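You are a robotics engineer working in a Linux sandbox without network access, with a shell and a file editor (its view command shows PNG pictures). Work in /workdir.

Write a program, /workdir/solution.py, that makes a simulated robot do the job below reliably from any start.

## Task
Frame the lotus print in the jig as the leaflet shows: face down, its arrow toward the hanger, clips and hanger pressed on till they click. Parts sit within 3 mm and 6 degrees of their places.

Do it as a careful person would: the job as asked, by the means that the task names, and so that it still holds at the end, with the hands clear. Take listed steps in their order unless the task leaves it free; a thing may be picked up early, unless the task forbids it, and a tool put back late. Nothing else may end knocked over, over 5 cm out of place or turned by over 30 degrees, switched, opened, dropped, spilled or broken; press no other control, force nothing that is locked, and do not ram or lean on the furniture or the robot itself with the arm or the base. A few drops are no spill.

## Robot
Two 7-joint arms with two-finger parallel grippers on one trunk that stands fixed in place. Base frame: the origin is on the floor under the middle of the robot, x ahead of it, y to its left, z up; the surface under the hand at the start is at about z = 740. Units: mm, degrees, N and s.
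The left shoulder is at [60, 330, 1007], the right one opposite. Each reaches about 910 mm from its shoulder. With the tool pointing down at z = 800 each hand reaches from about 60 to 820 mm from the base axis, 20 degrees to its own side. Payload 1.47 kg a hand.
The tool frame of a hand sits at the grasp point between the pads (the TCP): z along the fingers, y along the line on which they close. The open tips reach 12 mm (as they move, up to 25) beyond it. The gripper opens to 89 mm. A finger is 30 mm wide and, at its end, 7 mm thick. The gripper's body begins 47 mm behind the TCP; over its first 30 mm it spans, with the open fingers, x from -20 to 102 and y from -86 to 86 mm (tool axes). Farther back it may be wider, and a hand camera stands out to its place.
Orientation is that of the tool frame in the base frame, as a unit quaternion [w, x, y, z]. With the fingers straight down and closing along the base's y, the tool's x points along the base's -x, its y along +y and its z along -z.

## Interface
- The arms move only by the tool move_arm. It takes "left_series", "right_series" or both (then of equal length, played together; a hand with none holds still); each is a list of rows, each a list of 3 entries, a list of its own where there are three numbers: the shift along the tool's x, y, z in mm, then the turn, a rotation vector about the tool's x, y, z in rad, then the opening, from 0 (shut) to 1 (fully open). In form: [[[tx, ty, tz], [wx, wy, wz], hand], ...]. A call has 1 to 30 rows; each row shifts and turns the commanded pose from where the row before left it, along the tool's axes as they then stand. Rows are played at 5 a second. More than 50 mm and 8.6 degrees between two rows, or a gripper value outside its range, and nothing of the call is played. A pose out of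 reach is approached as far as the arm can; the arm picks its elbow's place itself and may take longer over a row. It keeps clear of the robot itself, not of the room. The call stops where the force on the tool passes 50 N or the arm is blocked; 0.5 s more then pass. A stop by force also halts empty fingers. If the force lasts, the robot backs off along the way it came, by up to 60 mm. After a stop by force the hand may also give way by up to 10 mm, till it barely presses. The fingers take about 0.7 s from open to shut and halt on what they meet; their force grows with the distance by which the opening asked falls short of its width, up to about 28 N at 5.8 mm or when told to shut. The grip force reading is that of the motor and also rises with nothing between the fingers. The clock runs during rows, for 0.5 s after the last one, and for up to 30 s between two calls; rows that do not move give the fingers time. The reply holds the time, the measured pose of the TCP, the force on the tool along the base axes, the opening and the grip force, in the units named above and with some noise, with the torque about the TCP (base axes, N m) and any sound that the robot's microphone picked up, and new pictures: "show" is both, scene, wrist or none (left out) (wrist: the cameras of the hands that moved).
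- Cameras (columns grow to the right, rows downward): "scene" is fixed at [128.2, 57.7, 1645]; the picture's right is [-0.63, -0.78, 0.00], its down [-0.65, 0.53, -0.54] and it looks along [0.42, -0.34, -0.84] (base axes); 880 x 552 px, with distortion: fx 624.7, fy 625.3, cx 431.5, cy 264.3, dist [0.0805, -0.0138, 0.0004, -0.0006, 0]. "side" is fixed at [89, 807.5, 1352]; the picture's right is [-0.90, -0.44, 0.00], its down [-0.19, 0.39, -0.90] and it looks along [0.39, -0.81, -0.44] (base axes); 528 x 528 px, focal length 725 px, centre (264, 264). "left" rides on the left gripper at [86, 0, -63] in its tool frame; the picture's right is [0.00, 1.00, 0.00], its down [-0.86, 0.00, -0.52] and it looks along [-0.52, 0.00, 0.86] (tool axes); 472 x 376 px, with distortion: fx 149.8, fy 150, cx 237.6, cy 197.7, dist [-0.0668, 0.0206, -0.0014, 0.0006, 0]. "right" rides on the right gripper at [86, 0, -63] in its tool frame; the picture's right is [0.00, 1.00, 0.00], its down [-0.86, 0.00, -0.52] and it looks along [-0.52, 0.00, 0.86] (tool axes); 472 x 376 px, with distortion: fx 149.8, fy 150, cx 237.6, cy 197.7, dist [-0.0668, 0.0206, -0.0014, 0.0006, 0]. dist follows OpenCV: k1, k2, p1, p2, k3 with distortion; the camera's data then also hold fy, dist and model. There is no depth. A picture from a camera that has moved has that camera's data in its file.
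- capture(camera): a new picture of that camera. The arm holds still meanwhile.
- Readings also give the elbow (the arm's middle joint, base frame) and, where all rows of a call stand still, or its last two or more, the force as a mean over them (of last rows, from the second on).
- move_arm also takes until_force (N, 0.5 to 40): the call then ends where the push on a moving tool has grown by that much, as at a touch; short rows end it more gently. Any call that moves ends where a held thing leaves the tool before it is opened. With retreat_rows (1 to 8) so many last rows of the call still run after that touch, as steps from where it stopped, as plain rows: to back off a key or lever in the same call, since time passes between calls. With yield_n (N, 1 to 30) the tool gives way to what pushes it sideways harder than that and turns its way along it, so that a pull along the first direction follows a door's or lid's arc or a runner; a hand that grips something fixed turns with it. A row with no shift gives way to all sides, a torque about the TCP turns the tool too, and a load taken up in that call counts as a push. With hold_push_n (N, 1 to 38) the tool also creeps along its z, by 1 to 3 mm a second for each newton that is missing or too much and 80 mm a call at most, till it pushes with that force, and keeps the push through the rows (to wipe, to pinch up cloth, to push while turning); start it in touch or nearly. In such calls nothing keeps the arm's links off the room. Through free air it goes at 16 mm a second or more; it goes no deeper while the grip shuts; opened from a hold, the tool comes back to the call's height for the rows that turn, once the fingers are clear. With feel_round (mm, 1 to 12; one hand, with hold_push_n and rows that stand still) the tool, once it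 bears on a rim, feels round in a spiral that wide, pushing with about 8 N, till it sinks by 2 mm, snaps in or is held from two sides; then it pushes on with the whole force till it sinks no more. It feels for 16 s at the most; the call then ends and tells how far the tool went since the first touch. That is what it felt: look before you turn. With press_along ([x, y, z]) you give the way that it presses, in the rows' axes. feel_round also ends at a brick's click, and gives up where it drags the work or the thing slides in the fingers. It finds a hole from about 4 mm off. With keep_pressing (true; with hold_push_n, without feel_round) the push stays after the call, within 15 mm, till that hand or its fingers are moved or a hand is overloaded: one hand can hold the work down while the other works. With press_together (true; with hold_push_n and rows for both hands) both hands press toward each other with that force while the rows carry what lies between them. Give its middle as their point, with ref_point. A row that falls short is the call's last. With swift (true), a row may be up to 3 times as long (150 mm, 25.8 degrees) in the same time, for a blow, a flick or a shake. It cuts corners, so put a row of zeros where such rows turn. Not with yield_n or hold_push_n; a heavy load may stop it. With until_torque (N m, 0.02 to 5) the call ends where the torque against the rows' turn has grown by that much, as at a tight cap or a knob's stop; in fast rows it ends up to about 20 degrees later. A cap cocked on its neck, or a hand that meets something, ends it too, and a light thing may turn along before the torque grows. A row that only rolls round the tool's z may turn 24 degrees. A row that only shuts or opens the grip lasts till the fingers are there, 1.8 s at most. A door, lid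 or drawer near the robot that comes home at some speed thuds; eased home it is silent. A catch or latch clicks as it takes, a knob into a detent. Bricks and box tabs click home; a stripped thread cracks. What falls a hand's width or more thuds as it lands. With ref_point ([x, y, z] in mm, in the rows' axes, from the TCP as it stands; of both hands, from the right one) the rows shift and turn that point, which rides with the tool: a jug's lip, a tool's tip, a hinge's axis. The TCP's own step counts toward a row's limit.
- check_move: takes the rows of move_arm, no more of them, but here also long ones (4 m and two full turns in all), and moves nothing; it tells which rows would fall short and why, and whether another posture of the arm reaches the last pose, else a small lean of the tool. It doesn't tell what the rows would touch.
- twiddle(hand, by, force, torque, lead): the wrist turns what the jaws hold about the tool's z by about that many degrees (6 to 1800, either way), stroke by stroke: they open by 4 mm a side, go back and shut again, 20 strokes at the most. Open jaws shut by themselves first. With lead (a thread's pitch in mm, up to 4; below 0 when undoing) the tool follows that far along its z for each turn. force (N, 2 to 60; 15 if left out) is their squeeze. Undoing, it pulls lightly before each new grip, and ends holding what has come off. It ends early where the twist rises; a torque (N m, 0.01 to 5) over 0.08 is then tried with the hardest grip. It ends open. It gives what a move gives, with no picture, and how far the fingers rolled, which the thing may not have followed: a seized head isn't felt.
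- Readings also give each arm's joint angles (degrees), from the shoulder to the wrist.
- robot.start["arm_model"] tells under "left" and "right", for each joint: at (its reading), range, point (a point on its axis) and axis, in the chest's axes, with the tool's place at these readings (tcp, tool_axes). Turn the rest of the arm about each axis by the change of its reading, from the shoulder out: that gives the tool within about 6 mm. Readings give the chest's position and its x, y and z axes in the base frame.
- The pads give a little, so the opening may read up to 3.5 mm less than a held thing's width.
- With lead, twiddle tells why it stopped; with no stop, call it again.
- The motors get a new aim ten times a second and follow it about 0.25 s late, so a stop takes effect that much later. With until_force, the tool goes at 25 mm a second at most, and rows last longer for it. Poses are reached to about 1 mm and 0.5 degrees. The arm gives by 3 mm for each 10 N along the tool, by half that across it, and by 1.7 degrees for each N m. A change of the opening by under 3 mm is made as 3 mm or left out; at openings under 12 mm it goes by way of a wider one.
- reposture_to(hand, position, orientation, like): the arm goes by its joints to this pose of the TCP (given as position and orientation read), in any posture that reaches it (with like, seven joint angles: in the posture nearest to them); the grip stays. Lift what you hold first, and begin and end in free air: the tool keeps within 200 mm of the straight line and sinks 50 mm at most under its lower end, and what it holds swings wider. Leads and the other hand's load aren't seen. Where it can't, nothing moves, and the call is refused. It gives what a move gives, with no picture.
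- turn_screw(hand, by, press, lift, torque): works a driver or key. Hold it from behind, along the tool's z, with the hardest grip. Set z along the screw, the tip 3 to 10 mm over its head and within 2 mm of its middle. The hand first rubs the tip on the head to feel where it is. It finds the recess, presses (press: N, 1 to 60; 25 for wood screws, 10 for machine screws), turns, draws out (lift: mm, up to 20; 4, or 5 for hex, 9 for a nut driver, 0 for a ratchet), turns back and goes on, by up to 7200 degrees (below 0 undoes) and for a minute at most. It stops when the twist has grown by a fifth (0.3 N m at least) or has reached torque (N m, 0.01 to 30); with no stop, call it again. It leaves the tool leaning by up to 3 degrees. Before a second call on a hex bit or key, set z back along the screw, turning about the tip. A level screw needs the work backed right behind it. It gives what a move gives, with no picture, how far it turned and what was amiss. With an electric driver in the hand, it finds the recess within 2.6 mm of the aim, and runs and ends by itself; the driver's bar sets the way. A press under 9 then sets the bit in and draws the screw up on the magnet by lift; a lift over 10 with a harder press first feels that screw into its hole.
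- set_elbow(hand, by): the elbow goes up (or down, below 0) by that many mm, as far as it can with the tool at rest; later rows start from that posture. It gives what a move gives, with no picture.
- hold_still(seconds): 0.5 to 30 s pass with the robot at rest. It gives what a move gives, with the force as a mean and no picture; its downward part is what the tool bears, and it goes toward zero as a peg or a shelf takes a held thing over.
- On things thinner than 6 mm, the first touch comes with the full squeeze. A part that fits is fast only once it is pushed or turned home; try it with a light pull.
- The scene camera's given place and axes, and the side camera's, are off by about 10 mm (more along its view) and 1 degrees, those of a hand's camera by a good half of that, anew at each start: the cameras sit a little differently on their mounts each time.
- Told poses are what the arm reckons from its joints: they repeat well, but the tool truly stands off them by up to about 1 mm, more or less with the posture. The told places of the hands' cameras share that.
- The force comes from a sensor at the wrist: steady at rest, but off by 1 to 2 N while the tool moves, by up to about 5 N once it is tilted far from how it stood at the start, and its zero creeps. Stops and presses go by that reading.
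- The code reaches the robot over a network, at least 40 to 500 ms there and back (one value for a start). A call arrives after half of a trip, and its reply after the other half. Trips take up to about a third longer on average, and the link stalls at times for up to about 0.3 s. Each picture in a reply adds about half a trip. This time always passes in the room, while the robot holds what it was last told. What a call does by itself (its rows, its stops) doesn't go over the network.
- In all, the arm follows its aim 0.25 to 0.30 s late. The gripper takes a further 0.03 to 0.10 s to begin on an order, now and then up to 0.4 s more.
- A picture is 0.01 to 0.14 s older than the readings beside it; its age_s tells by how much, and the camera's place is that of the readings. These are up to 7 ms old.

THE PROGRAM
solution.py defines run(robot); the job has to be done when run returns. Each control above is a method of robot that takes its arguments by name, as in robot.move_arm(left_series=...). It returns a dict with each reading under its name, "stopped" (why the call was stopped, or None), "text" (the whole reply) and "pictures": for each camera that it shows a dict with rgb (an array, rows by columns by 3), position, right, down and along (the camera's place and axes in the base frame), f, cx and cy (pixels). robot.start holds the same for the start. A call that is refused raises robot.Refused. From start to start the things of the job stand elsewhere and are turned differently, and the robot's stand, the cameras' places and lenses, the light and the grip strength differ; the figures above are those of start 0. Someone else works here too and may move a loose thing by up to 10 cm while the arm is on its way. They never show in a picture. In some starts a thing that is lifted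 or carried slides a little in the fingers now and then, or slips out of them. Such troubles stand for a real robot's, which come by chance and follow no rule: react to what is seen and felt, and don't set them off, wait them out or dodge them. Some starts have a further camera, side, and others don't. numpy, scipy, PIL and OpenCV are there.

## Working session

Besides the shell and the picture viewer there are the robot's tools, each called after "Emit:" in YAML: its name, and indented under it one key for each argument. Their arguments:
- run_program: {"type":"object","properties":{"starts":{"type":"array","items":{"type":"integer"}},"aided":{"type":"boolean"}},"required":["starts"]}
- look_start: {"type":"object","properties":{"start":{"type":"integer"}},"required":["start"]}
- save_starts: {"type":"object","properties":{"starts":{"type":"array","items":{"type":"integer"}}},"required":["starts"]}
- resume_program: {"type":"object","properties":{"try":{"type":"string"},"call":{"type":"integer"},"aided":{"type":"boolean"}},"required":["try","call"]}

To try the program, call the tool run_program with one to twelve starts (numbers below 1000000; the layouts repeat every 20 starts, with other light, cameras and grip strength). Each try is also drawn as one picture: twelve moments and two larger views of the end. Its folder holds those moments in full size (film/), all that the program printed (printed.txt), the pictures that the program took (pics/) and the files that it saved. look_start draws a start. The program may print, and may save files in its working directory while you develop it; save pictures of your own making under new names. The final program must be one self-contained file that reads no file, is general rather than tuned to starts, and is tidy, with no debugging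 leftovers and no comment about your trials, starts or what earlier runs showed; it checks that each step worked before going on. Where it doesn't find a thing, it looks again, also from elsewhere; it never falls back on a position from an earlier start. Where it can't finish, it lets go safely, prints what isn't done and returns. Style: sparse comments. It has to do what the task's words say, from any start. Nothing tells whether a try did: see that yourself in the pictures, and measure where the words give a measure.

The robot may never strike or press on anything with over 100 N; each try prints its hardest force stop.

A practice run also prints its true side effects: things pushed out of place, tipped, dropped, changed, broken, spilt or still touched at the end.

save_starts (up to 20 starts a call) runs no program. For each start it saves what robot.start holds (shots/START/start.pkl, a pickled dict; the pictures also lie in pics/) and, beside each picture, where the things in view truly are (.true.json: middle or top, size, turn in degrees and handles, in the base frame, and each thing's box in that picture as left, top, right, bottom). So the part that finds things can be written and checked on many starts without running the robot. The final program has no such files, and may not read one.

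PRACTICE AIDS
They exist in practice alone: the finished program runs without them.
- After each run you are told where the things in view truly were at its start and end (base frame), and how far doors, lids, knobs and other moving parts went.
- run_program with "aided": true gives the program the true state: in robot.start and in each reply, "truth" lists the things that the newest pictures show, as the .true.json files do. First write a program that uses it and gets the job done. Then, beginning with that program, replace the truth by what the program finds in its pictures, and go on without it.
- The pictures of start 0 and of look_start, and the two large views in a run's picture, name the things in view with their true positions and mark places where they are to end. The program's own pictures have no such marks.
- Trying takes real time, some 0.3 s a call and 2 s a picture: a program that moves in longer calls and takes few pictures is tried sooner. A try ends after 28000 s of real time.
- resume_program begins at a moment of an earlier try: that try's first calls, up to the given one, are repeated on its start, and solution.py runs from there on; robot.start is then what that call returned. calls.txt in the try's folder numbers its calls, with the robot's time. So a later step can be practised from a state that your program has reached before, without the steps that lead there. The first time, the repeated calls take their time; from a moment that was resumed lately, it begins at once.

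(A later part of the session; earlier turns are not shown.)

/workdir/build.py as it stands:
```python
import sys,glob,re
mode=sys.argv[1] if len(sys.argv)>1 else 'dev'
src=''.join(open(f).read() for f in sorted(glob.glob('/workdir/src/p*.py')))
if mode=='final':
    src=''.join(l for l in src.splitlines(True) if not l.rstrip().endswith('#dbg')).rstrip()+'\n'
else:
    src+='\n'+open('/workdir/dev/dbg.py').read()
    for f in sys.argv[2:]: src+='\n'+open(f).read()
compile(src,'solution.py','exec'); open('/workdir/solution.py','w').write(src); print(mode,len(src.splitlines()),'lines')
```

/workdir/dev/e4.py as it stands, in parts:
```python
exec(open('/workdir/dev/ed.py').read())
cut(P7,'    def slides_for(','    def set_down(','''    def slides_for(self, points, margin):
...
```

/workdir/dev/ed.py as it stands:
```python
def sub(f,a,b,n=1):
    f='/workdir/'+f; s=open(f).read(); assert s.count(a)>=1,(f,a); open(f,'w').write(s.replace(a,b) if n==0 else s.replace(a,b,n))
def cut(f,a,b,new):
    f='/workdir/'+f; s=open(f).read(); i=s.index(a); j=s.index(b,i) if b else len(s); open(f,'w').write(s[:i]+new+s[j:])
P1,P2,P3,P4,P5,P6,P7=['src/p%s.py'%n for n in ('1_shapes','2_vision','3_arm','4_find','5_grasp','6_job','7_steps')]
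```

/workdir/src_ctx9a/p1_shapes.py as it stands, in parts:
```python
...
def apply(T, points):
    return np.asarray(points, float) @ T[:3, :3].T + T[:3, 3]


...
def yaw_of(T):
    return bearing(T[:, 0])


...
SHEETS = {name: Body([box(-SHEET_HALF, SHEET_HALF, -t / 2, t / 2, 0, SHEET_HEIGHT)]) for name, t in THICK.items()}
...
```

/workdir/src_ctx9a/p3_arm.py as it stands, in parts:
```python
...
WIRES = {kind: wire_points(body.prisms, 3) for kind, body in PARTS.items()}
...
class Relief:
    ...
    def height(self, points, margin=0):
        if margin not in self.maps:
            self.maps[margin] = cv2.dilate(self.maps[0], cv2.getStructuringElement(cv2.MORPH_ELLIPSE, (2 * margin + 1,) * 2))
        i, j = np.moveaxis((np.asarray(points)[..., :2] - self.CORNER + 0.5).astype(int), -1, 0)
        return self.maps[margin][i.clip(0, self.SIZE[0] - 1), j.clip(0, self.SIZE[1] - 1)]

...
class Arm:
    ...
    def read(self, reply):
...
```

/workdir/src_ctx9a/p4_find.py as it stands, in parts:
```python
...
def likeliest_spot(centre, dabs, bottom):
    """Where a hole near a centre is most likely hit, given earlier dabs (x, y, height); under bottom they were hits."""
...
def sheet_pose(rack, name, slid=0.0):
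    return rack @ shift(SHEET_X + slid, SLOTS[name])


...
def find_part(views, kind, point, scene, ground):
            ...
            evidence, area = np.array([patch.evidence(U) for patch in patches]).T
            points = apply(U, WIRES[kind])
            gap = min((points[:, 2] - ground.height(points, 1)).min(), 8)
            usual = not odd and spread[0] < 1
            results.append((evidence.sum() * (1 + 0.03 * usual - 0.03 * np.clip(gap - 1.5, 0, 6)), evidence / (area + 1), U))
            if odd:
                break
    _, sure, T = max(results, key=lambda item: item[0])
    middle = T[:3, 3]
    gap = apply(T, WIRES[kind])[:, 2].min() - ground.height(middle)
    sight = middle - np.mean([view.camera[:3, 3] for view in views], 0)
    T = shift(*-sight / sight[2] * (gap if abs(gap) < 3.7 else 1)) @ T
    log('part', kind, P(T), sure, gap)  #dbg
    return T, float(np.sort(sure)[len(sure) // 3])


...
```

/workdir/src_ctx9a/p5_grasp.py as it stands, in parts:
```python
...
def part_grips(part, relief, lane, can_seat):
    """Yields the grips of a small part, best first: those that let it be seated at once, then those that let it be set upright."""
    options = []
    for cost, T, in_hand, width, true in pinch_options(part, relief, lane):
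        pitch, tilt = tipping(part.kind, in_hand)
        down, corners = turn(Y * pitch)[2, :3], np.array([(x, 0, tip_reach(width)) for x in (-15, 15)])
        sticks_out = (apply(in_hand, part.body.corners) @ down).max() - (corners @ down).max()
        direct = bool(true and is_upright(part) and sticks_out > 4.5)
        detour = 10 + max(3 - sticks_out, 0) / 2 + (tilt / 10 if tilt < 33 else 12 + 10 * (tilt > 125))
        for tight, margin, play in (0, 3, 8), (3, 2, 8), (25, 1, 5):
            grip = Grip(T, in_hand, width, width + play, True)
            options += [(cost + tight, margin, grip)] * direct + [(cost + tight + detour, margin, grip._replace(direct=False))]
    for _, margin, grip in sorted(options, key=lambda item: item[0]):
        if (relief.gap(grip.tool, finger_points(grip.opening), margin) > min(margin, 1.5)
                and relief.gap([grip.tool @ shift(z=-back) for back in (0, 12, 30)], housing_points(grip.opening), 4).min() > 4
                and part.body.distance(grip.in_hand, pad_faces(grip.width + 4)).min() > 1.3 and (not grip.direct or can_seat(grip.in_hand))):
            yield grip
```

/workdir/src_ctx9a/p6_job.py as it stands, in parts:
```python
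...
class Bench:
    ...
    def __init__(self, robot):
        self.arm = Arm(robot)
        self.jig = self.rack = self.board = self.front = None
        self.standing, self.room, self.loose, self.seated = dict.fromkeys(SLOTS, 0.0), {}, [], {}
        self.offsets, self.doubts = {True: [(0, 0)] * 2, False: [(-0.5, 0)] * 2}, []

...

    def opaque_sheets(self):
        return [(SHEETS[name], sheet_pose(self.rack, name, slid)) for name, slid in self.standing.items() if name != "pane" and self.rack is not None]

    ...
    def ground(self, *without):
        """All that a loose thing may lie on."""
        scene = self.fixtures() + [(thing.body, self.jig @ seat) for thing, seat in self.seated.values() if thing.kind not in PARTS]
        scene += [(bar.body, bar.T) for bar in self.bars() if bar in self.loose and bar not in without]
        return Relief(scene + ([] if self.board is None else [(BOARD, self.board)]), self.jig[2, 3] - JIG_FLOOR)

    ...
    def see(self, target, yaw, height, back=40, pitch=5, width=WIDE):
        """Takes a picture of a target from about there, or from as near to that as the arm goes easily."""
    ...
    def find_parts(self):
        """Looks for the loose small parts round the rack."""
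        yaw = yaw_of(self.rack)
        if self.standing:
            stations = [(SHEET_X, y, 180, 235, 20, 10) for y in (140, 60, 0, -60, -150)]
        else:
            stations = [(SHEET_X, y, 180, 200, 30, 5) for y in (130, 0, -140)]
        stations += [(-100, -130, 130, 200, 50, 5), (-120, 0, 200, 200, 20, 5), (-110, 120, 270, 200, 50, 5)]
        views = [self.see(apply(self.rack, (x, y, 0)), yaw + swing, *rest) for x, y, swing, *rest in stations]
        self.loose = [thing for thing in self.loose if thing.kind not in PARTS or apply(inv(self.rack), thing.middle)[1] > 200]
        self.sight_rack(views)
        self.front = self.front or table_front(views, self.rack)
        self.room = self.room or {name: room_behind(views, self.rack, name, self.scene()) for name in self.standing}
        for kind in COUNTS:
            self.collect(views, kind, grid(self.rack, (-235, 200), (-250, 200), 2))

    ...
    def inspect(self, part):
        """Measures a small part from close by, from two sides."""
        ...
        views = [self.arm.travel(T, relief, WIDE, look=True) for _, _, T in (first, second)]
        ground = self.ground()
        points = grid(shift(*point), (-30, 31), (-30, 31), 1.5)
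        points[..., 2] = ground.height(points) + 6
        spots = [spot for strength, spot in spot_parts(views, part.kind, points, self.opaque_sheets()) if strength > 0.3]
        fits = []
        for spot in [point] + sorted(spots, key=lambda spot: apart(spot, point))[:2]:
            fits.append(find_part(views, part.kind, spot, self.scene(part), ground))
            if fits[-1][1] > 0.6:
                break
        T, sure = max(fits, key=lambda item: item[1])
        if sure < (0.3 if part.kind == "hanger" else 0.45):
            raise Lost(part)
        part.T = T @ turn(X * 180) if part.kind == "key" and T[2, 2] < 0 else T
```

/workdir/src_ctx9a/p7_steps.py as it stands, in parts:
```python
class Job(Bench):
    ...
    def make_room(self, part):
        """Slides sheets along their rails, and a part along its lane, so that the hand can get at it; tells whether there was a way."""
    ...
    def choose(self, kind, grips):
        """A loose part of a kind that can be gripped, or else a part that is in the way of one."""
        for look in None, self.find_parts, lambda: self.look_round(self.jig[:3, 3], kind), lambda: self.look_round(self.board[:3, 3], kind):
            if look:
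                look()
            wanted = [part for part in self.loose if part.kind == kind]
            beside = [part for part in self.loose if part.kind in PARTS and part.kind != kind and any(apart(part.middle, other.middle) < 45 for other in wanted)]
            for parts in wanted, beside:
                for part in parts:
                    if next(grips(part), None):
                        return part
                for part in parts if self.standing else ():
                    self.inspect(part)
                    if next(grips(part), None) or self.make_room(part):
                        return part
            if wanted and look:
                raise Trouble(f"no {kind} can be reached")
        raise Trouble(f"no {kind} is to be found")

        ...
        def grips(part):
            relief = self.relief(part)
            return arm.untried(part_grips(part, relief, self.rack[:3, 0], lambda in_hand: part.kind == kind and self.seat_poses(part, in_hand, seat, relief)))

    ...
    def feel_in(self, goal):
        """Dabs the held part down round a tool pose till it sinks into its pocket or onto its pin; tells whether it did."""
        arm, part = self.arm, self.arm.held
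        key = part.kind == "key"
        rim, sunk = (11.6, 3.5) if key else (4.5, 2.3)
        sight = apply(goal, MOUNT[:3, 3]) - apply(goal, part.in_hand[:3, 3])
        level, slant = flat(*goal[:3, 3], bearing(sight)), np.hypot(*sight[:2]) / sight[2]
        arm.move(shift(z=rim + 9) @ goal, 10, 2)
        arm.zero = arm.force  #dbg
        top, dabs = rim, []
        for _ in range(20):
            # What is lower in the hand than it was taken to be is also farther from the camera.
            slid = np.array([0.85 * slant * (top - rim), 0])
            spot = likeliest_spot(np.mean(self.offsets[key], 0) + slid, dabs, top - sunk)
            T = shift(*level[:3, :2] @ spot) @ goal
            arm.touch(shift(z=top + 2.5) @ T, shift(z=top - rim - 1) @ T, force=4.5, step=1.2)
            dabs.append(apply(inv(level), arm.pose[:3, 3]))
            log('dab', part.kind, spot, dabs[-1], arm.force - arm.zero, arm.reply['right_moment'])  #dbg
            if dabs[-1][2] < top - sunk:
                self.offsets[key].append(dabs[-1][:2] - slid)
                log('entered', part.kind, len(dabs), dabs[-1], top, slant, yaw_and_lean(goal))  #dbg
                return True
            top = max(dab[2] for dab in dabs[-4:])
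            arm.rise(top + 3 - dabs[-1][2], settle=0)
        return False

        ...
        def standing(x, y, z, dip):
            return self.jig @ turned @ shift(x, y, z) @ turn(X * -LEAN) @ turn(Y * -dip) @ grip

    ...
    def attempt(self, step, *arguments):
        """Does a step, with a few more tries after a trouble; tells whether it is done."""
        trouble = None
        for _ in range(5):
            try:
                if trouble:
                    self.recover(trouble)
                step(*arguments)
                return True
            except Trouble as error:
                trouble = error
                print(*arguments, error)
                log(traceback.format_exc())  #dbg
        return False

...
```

```bash
cd /workdir && cp -r src src_ctx10a && cat > /tmp/e1.py <<'E'
exec(open('/workdir/dev/ed.py').read())
# 1
sub(P6,'''    def opaque_sheets(self):
        return [(SHEETS[name], sheet_pose(self.rack, name, slid)) for name, slid in self.standing.items() if name != "pane" and self.rack is not None]''',
'''    def sheets(self):
        return [(SHEETS[name], sheet_pose(self.rack, name, slid)) for name, slid in self.standing.items() if self.rack is not None]''')
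sub(P6,'opaque_sheets','sheets',0)
# 2
sub(P6,'''        yaw = yaw_of(self.rack)
        if self.standing:''','''        yaw, (dx, dy) = yaw_of(self.rack), next(self.variations)
        if self.standing:''')
sub(P6,'views = [self.see(apply(self.rack, (x, y, 0)), yaw + swing, *rest) for x, y, swing, *rest in stations]','views = [self.see(apply(self.rack, (x + dx, y + dy, 0)), yaw + swing, *rest) for x, y, swing, *rest in stations]')
sub(P6,'''        self.offsets, self.doubts =''','''        self.variations = itertools.cycle([(0, 0), (-40, 10), (40, -10)])
        self.offsets, self.doubts =''')
# 3
sub(P5,'(tilt / 10 if tilt < 33 else 12 + 10 * (tilt > 125))','(tilt / 10 if tilt < 33 else 12 + min(max(tilt - 60, 0) / 3, 14))')
# 4
sub(P6,'if fits[-1][1] > 0.6:','if fits[-1][1] > 0.9:')
# 5
sub(P4,'''    middle = T[:3, 3]
    gap = apply(T, WIRES[kind])[:, 2].min() - ground.height(middle)
''','''    middle, points = T[:3, 3], apply(T, WIRES[kind])
    gap = points[:, 2].min() - ground.height(middle)
    drop = gap if abs(gap) < 3.7 else min(points[:, 2].min() - ground.height(points).min(), 1)
''')
sub(P4,'(gap if abs(gap) < 3.7 else 1)) @ T','drop) @ T')
# 6
sub(P7,'''                for part in parts if self.standing else ():
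                    self.inspect(part)
                    if next(grips(part), None) or self.make_room(part):''','''                for part in parts:
                    self.inspect(part)
                    if next(grips(part), None) or self.standing and self.make_room(part):''')
sub(P7,'''        trouble = None
        for _ in range(5):''','''        trouble = None
        for _ in range(7):''')
E
python3 /tmp/e1.py; grep -n "sheets" src/p6_job.py | cut -c1-170; grep -h "\] entered key" runs/020_start*/log.txt | cut -c1-120 | head -60
```

```text
41:    def sheets(self):
46:        return self.fixtures() + self.sheets() + self.things(without)
57:    def relief(self, without=None, sheets=True):
67:            scene += [(SHEET_ROOM, sheet_pose(self.rack, name, slid)) for name, slid in self.standing.items() if sheets]
112:            jig, share, tried = fit_jig([view], self.jig, self.fixtures()[2:] + self.sheets() + self.things(), radii)
124:            before, rough = self.jig, rough_jig([view], self.sheets() + [(thing.body, thing.T) for thing in self.loose])
203:        slid, share = find_in_slot(views, sheet.kind, self.rack, self.fixtures() + self.sheets())
223:            T, evidence = find_sheet(views, name, starts, self.sheets())
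267:        for strength, point in spot_parts(views, kind, points, self.sheets()):
280:        hiding = self.sheets() + self.fixtures()
298:        spots = [spot for strength, spot in spot_parts(views, part.kind, points, self.sheets()) if strength > 0.3]
[c85 p37] entered key 2 [-0.84  0.54  5.79] 11.89 0.99 (np.float64(-135.03187721283197), array([-0.01, -0.  ,  0.  ]))
[c196 p46] entered key 1 [-0.4 -0.2  5.9] 11.6 0.97 (np.float64(135.04043592378895), array([-0.  ,  0.01, -0.  ]))
[c270 p54] entered key 3 [-1.88 -0.29  7.17] 11.17 1.0 (np.float64(135.05301545819114), array([-0.  ,  0.01, -0.  ]))
[c314 p63] entered key 3 [-1.4  -1.18  6.42] 11.12 1.0 (np.float64(-134.9768114637611), array([-0.01, -0.  , -0.  ]))
[c81 p34] entered key 1 [-0.77 -0.11  6.76] 11.6 0.99 (np.float64(-134.65665448723783), array([-0.  , -0.01,  0.  ]))
[c95 p38] entered key 1 [-0.52 -0.18  6.  ] 11.6 0.83 (np.float64(134.89489874473642), array([-0.01,  0.  ,  0.  ]))
[c123 p45] entered key 1 [-0.38  0.19  6.09] 11.6 0.98 (np.float64(135.22487296053953), array([-0.01,  0.  ,  0.  ]))
[c342 p140] entered key 1 [-0.57 -0.36  6.48] 11.6 0.92 (np.float64(-135.14495240047717), array([-0.  , -0.01,  0.  ]))
[c82 p36] entered key 1 [-0.25  0.09  6.47] 11.6 0.99 (np.float64(-134.87457299945723), array([-0.,  0.,  0.]))
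[c97 p40] entered key 1 [-0.15 -0.04  6.77] 11.6 0.98 (np.float64(135.2447379897578), array([ 0.,  0., -0.]))
[c210 p49] entered key 1 [-0.8   0.16  6.68] 11.6 1.11 (np.float64(-44.989222645242904), array([-0., -0.,  0.]))
[c228 p53] entered key 1 [-0.27  0.71  7.41] 11.6 1.43 (np.float64(44.982985187291995), array([  0.01, -12.  ,   0.  ]))
[c94 p43] entered key 1 [-0.68  0.17  5.19] 11.6 0.98 (np.float64(-134.97274052911087), array([ 0., -0.,  0.]))
[c110 p47] entered key 1 [-0.08  0.49  6.12] 11.6 0.88 (np.float64(135.0707447939243), array([-0., -0., -0.]))
[c136 p54] entered key 1 [-0.99 -0.51  6.49] 11.6 0.99 (np.float64(-44.86424704901506), array([ 0.,  0., -0.]))
[c176 p63] entered key 1 [-0.98 -0.25  5.43] 11.6 1.17 (np.float64(-134.78468859988337), array([ 0., -0., -0.]))
[c74 p34] entered key 1 [0.15 0.32 7.27] 11.6 1.54 (np.float64(-134.93805722128047), array([ -0., -12.,   0.]))
[c92 p38] entered key 2 [-1.12 -0.04  7.02] 11.12 1.01 (np.float64(135.0366485661157), array([ 0.,  0., -0.]))
[c107 p42] entered key 1 [0.13 0.14 6.82] 11.6 0.98 (np.float64(-44.73207619600986), array([-0., -0., -0.]))
[c138 p49] entered key 2 [-0.89 -0.47  5.88] 10.38 0.99 (np.float64(-134.8372307666341), array([-0.,  0., -0.]))
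[c91 p40] entered key 1 [0.37 0.45 5.61] 11.6 0.99 (np.float64(-134.87404875442866), array([-0.01,  0.01,  0.  ]))
[c118 p47] entered key 1 [ 0.21 -0.09  5.51] 11.6 0.98 (np.float64(-45.05054908304554), array([-0.01, -0.01, -0.  ]))
[c132 p51] entered key 1 [0.33 0.35 5.74] 11.6 0.98 (np.float64(135.06714391692574), array([0.01, 0.01, 0.  ]))
[c304 p98] entered key 1 [0.34 0.18 5.96] 11.6 0.99 (np.float64(-135.11461495861494), array([-0.01,  0.01,  0.  ]))
[c70 p34] entered key 1 [-0.15 -0.54  5.84] 11.6 0.78 (np.float64(-134.65280389993197), array([-0.01,  1.12,  0.  ]))
[c85 p38] entered key 1 [ 0.5  -0.22  5.46] 11.6 0.96 (np.float64(-134.9302876895453), array([-0., -0., -0.]))
[c102 p42] entered key 1 [-0.15 -0.22  5.65] 11.6 0.99 (np.float64(-44.73909976255911), array([ 0., -0.,  0.]))
[c193 p88] entered key 1 [-0.43 -0.24  5.16] 11.6 0.97 (np.float64(-134.67149408029113), array([-0., -0.,  0.]))
[c168 p51] entered key 5 [-1.45  0.44  6.68] 11.38 0.99 (np.float64(-134.74536023392807), array([-0.01, -0.01,  0.  ]))
[c182 p55] entered key 1 [-0.52 -0.22  6.41] 11.6 0.99 (np.float64(135.20098338798795), array([-0.01,  0.01, -0.  ]))
[c223 p64] entered key 1 [0.1  0.07 6.61] 11.6 1.0 (np.float64(-134.71113699780472), array([-0.01, -0.01,  0.  ]))
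[c264 p73] entered key 1 [0.02 0.1  7.33] 11.6 1.01 (np.float64(135.16837011125202), array([-0.01,  0.01, -0.  ]))
[c81 p37] entered key 1 [ 0.37 -0.72  6.81] 11.6 0.99 (np.float64(-141.85614954194097), array([-0.01,  0.01, -0.  ]))
[c97 p41] entered key 1 [ 0.2  -0.6   6.77] 11.6 1.0 (np.float64(-52.00421307373833), array([-0.01, -0.01, -0.  ]))
[c114 p45] entered key 1 [ 0.34 -0.37  6.41] 11.6 1.1 (np.float64(-51.96011420001511), array([-0.01, -0.01, -0.  ]))
[c150 p53] entered key 1 [ 0.09 -0.61  5.94] 11.6 1.03 (np.float64(-51.954109978225866), array([-0.01, -0.01,  0.  ]))
[c71 p34] entered key 1 [0.21 0.44 5.95] 11.6 0.99 (np.float64(45.16837464976038), array([0., 0., 0.]))
[c100 p38] entered key 8 [-0.9   0.47  8.48] 12.28 1.46 (np.float64(135.16145158320782), array([ -0., -12.,   0.]))
[c214 p47] entered key 1 [-0.83  0.75  5.69] 11.6 0.98 (np.float64(135.17381892658827), array([-0.,  0.,  0.]))
[c255 p56] entered key 1 [-0.65  0.2   7.02] 11.6 1.46 (np.float64(-134.86558874366443), array([ -0., -12.,  -0.]))
[c80 p34] entered key 3 [-1.08 -0.54  5.25] 11.25 0.96 (np.float64(-134.86597219844117), array([ 0.  , -0.01,  0.  ]))
[c106 p41] entered key 1 [-0.74 -0.45  6.3 ] 11.6 0.98 (np.float64(-44.86171945173932), array([ 0.01,  0.  , -0.  ]))
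[c135 p45] entered key 8 [ 0.92 -0.74  6.58] 11.68 1.0 (np.float64(135.17387097806252), array([-0.01, -0.  ,  0.  ]))
[c157 p49] entered key 4 [-1.09 -0.57  6.89] 11.29 0.99 (np.float64(-134.9799408448913), array([ 0.  , -0.01, -0.  ]))
[c98 p40] entered key 2 [-1.25 -0.07  6.38] 10.38 1.01 (np.float64(-134.68550434847333), array([ 0.  , -0.01, -0.  ]))
[c115 p44] entered key 2 [-1.03  0.04  6.2 ] 10.3 1.0 (np.float64(135.16971177990584), array([-0.01, -0.  ,  0.  ]))
[c142 p51] entered key 1 [-0.09  0.07  6.2 ] 11.6 1.0 (np.float64(135.24250741837082), array([-0.01, -0.  ,  0.  ]))
[c164 p55] entered key 4 [0.08 0.35 6.04] 12.14 1.43 (np.float64(45.04083198372068), array([ -0.01, -11.99,  -0.  ]))
```

```bash
cd /workdir && cat > /tmp/e2.py <<'E'
exec(open('/workdir/dev/ed.py').read())
sub(P7,'rim, sunk = (11.6, 3.5) if key else (4.5, 2.3)','rim, inside = (11.6, 9.0) if key else (4.5, -1.0)')
sub(P7,'''            spot = likeliest_spot(np.mean(self.offsets[key], 0) + slid, dabs, top - sunk)''','''            bottom = max(top - 2.3, inside)
            spot = likeliest_spot(np.mean(self.offsets[key], 0) + slid, dabs, bottom)''')
sub(P7,'if dabs[-1][2] < top - sunk:','if dabs[-1][2] < bottom:')
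sub(P6,'def sheets(self):','def standing_sheets(self):')
sub(P6,'self.sheets()','self.standing_sheets()',0)
E
python3 /tmp/e2.py; python3 build.py dev; cat src/p2_vision.py
```

```text
dev 2397 lines
MOUNT = shift(86.1, 0, -63.6) @ turn(Y * -31.13) @ turn(Z * 90)


class View:
    """A picture of the hand camera. `lens` holds its told and its true mount, and its colour gain."""

    def __init__(self, picture, reading, width, lens):
        self.told = shift(*picture["position"])
        u, _, vt = np.linalg.svd(np.array([picture["right"], picture["down"], picture["along"]], float).T)
        self.told[:3, :3] = u @ vt
        self.reading, self.width, self.lens, self.rgb = reading, width, lens, picture["rgb"]
        self.K = np.array([[picture["f"], 0, picture["cx"]], [0, picture.get("fy", picture["f"]), picture["cy"]], [0, 0, 1]])
        self.dist = np.array(picture.get("dist", np.zeros(5)), float)
        self.pads, self.knuckles = pads(width), knuckles(width)

    @property
    def tool(self):
        return self.told @ inv(self.lens["told"])

    @property
    def camera(self):
        return self.tool @ self.lens["mount"]

    @property
    def image(self):
        return self.rgb.astype(np.float32) * self.lens["gain"]

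    def seen(self, T):
        return inv(self.camera) @ T

    def gripper(self):
        T = inv(self.lens["mount"])
        return [(self.pads, T), (self.knuckles, T)]

    def pixels(self, local):
        z = np.maximum(local[..., 2], 1e-3)
        x, y = np.clip(local[..., 0] / z, -3, 3), np.clip(local[..., 1] / z, -3, 3)
        r2 = x * x + y * y
        k1, k2, p1, p2, k3 = self.dist
        g = 1 + r2 * (k1 + r2 * (k2 + r2 * k3))
        u = x * g + 2 * p1 * x * y + p2 * (r2 + 2 * x * x)
        v = y * g + 2 * p2 * x * y + p1 * (r2 + 2 * y * y)
        return np.stack([u * self.K[0, 0] + self.K[0, 2], v * self.K[1, 1] + self.K[1, 2]], -1)

    def project(self, points):
        return self.pixels(apply(inv(self.camera), points))

    def rays(self, uv):
        ideal = cv2.undistortPointsIter(np.asarray(uv, float).reshape(-1, 1, 2), self.K, self.dist, None, None, (1, 12, 0))
        rays = np.c_[ideal[:, 0], np.ones(len(ideal))]
        return rays / np.linalg.norm(rays, axis=1, keepdims=True)

    def inside(self, uv, margin=4):
        h, w = self.rgb.shape[:2]
        return (uv[..., 0] > margin) & (uv[..., 0] < w - 1 - margin) & (uv[..., 1] > margin) & (uv[..., 1] < h - 1 - margin)

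    def shows(self, point, scene):
        local = apply(inv(self.camera), point)
        solids = self.gripper() + [(body, self.seen(T)) for body, T in scene]
        return local[2] > 10 and self.inside(self.pixels(local), 10) and all(
            body.depth(T, unit(local)[None])[0] > np.linalg.norm(local) - 6 for body, T in solids)

    def blind(self, margin=4):
        """The pixels that the gripper may cover."""
        mask = np.zeros(self.rgb.shape[:2], np.uint8)
        for body, T in self.gripper():
            for V in body.prisms:
                cv2.fillConvexPoly(mask, cv2.convexHull(self.pixels(apply(T, V)).round().astype(np.int32)), 1)
        return cv2.dilate(mask, np.ones((2 * margin + 1,) * 2)) > 0

    def sample(self, layer, points, scene=()):
        """Values of a picture layer at a grid of base points; nan where these are out of sight."""
        local = apply(inv(self.camera), points)
        uv = self.pixels(local).astype(np.float32)
        layer = np.where(self.blind().reshape(layer.shape[:2] + (1,) * (layer.ndim - 2)), np.nan, layer)
        values = cv2.remap(layer.astype(np.float32), uv[..., 0], uv[..., 1], cv2.INTER_LINEAR)
        shown = self.inside(uv, 1) & (local[..., 2] > 10)
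        reach = np.linalg.norm(local, axis=-1)
        for body, T in scene:
            if shown.any():
                shown[shown] = body.depth(self.seen(T), local[shown] / reach[shown, None]) > reach[shown]
        values[~shown] = np.nan
        return values

    def outline(self, body, T, others, spacing, creases=False):
        """Visible silhouette points of a body at camera-frame pose T, with pixels and outward normals."""
        facing = (body.normals @ inv(T)[:3, 3] > body.offsets)[body.sides]
        edges = body.edges[facing.any(1) if creases else facing[:, 0] != facing[:, 1]]
        corners = apply(T, body.corners)
        edges = edges[(corners[edges, 2] > 5).all(1)]
        a, b = corners[edges[:, 0]], corners[edges[:, 1]]
        lengths = np.linalg.norm(b - a, axis=1) * self.K[0, 0] / np.linalg.norm(a + b, axis=1) * 2
        ends = np.r_[0, np.cumsum(lengths)]
        at = np.arange(spacing / 2, ends[-1], spacing)
        k = np.searchsorted(ends, at) - 1
        points = a[k] + (b - a)[k] * ((at - ends[k]) / lengths[k])[:, None]
        uv = self.pixels(points)
        tangent = self.pixels(points + (b - a)[k] * 1e-3) - uv
        keep = self.inside(uv) & (np.linalg.norm(tangent, axis=1) > 1e-9)
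        points, uv, tangent = points[keep], uv[keep], tangent[keep]
        if not len(points):
            return points, uv, tangent
        normals = tangent[:, ::-1] * (1, -1) / np.linalg.norm(tangent, axis=1, keepdims=True)
        reach = np.linalg.norm(points, axis=1)
        if creases:
            keep = body.depth(T, points / reach[:, None]) > reach - 0.7
        else:
            ahead, behind = (np.isfinite(body.depth(T, self.rays(uv + s * normals))) for s in (0.5, -0.5))
            normals[ahead] *= -1
            keep = ahead != behind
        points, uv, normals, reach = points[keep], uv[keep], normals[keep], reach[keep]
        keep = np.ones(len(points), bool)
        for s in (2, -2) if len(points) else ():
            rays = self.rays(uv + s * normals)
            for other, U in others:
                keep &= other.depth(U, rays) > reach - 1.5
        return apply(inv(T), points[keep]), uv[keep], normals[keep]


def in_sight(eye, points, scene):
    """Whether no body of a scene hides any of the points from an eye."""
    reach = np.linalg.norm(points - eye, axis=1)
    return all((body.depth(shift(*-eye) @ T, (points - eye) / reach[:, None]) > reach - 8).all() for body, T in scene)


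def find_edges(image, uv, normals, radius, tint=None):
    """Offset along each normal to the strongest nearby edge, and that edge's strength."""
    steps = np.arange(-radius - 2, radius + 2.01, 0.25)
    profile = 0
    for side in (-0.8, 0, 0.8):
        at = (uv + side * normals[:, ::-1] * (-1, 1))[:, None] + normals[:, None] * steps[:, None]
        profile += cv2.remap(image, *at.astype(np.float32).transpose(2, 0, 1), cv2.INTER_CUBIC, borderMode=cv2.BORDER_REPLICATE) / 3
    if tint is not None:
        profile = 2 * (profile - 0.9 * (profile @ unit(tint))[..., None] * unit(tint))
    slope = 4 * np.linalg.norm(gaussian_filter1d(profile, 2.0, axis=1, order=1), axis=2)
    peaks = np.where((slope >= np.roll(slope, 1, 1)) & (slope > np.roll(slope, -1, 1)) & (abs(steps) <= radius), slope, 0)
    i, k = np.arange(len(uv)), (peaks * np.exp(-0.5 * (steps / radius) ** 2)).argmax(1).clip(1, len(steps) - 2)
    before, at, after = slope[i, k - 1], slope[i, k], slope[i, k + 1]
    return steps[k] + 0.125 * (before - after) / np.minimum(before - 2 * at + after, -1e-6), peaks[i, k]


def fit(views, model, sigma, scene=(), radii=(3, 2, 1.5, 1.2), spacing=2.5, start=None, passive=0, tinted=True):
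    """Moves parameters x, from zero, till the bodies model(x, view) (camera frame) lie on the pictures' edges.

    Returns x and, for each body, the share of its outline that lies on an edge and the number of points tried.
    A model that holds the gripper itself ends with passive bodies, which only hide others.
    """
    sigma = np.asarray(sigma, float)
    x = np.zeros(len(sigma)) if start is None else np.array(start, float)
    images = [view.image for view in views]
    for radius in radii:
        matches, tried = [], 0
        for view, image in zip(views, images):
            bodies = model(x, view)
            fixed = [(body, view.seen(T)) for body, T in scene] + ([] if passive else view.gripper())
            counts = np.zeros(len(bodies))
            for i, (body, T) in enumerate(bodies[:len(bodies) - passive]):
                points, uv, normals = view.outline(body, T, bodies[:i] + bodies[i + 1:] + fixed, spacing)
                counts[i] = len(points)
                if len(points):
                    offset, strength = find_edges(image, uv, normals, radius, body.tint if tinted else None)
                    ok = strength > 3
                    matches.append((view, i, points[ok], (uv + offset[:, None] * normals)[ok], normals[ok]))
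            tried = tried + counts
        if not matches:
            return x, np.zeros(len(tried)), tried

        def misfit(x):
            placed = {id(view): model(x, view) for view in views}
            return np.concatenate([((view.pixels(apply(placed[id(view)][i][1], points)) - uv) * normals).sum(1)
                                   for view, i, points, uv, normals in matches])

        r = misfit(x)
        J = np.array([(misfit(x + d) - r) / 0.01 for d in np.eye(len(x)) * 0.01]).T
        step = np.zeros(len(x))
        for scale in (radius, radius / 2) + (max(0.3, radius / 5),) * 6:
            weight = 1 / (1 + ((r + J @ step) / scale) ** 2) / 0.5 ** 2
            step = -np.linalg.solve(J.T * weight @ J + np.diag(sigma ** -2), J.T * weight @ r + x / sigma ** 2)
        x = x + step
    owner = np.concatenate([np.full(len(m[2]), m[1]) for m in matches])
    return x, np.bincount(owner, abs(r + J @ step) < 0.7, len(tried)) / np.maximum(tried, 1), tried


def fit_pose(views, bodies, T, sigma, scene=(), **options):
    """Refines the common base pose T of some bodies; sigma is the prior spread in their own axes."""
    x, share, tried = fit(views, lambda x, view: [(body, view.seen(nudge(T, x))) for body in bodies], sigma, scene, **options)
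    return nudge(T, x), share @ tried / max(tried.sum(), 1), tried.sum()


def chroma(image):
    """Log ratios red to green and green to blue, and the log brightness."""
    r, g, b = np.log(cv2.GaussianBlur(image, (0, 0), 0.6) + 6).transpose(2, 0, 1)
    return r - g, g - b, (r + g + b) / 3


def grid(frame, x_range, y_range, step):
    x, y = np.meshgrid(np.arange(*x_range, step), np.arange(*y_range, step), indexing="ij")
    return apply(frame, np.stack([x, y, 0 * x], -1))


def pooled(layers, unseen=0.0):
    layers = np.array(layers)
    count = np.isfinite(layers).sum(0)
    return np.where(count > 0, np.nansum(layers, 0) / np.maximum(count, 1), unseen).astype(np.float32)


def match_outline(layer, points, polygon, yaws, rim=8.0, hole=None):
    """Best flat pose, for each yaw, of a polygon on a top-view layer (1 on the thing, 0 off it), best first. A hole doesn't count."""
    step = np.linalg.norm(points[1, 0] - points[0, 0])
    reach = int((np.linalg.norm(polygon, axis=1).max() + rim) / step) + 2

    def filled(polygon, yaw):
        corners = apply(turn(Z * yaw), np.c_[polygon, np.zeros(len(polygon))])[:, 1::-1] / step + reach
        return cv2.fillPoly(np.zeros((2 * reach + 1,) * 2, np.float32), [(corners * 16).astype(np.int32)], 1, shift=4)

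    found = []
    for yaw in yaws:
        shape = filled(polygon, yaw)
        around = cv2.dilate(shape, cv2.getStructuringElement(cv2.MORPH_ELLIPSE, (2 * int(rim / step) + 1,) * 2)) - shape
        if hole is not None:
            shape *= 1 - filled(hole, yaw)
        score = cv2.filter2D(layer, -1, shape / shape.sum() - 0.5 * around / around.sum(), borderType=cv2.BORDER_CONSTANT)
        at = np.unravel_index(score.argmax(), score.shape)
        found.append((float(score[at]), flat(*points[at], yaw)))
    return sorted(found, key=lambda item: -item[0])
```

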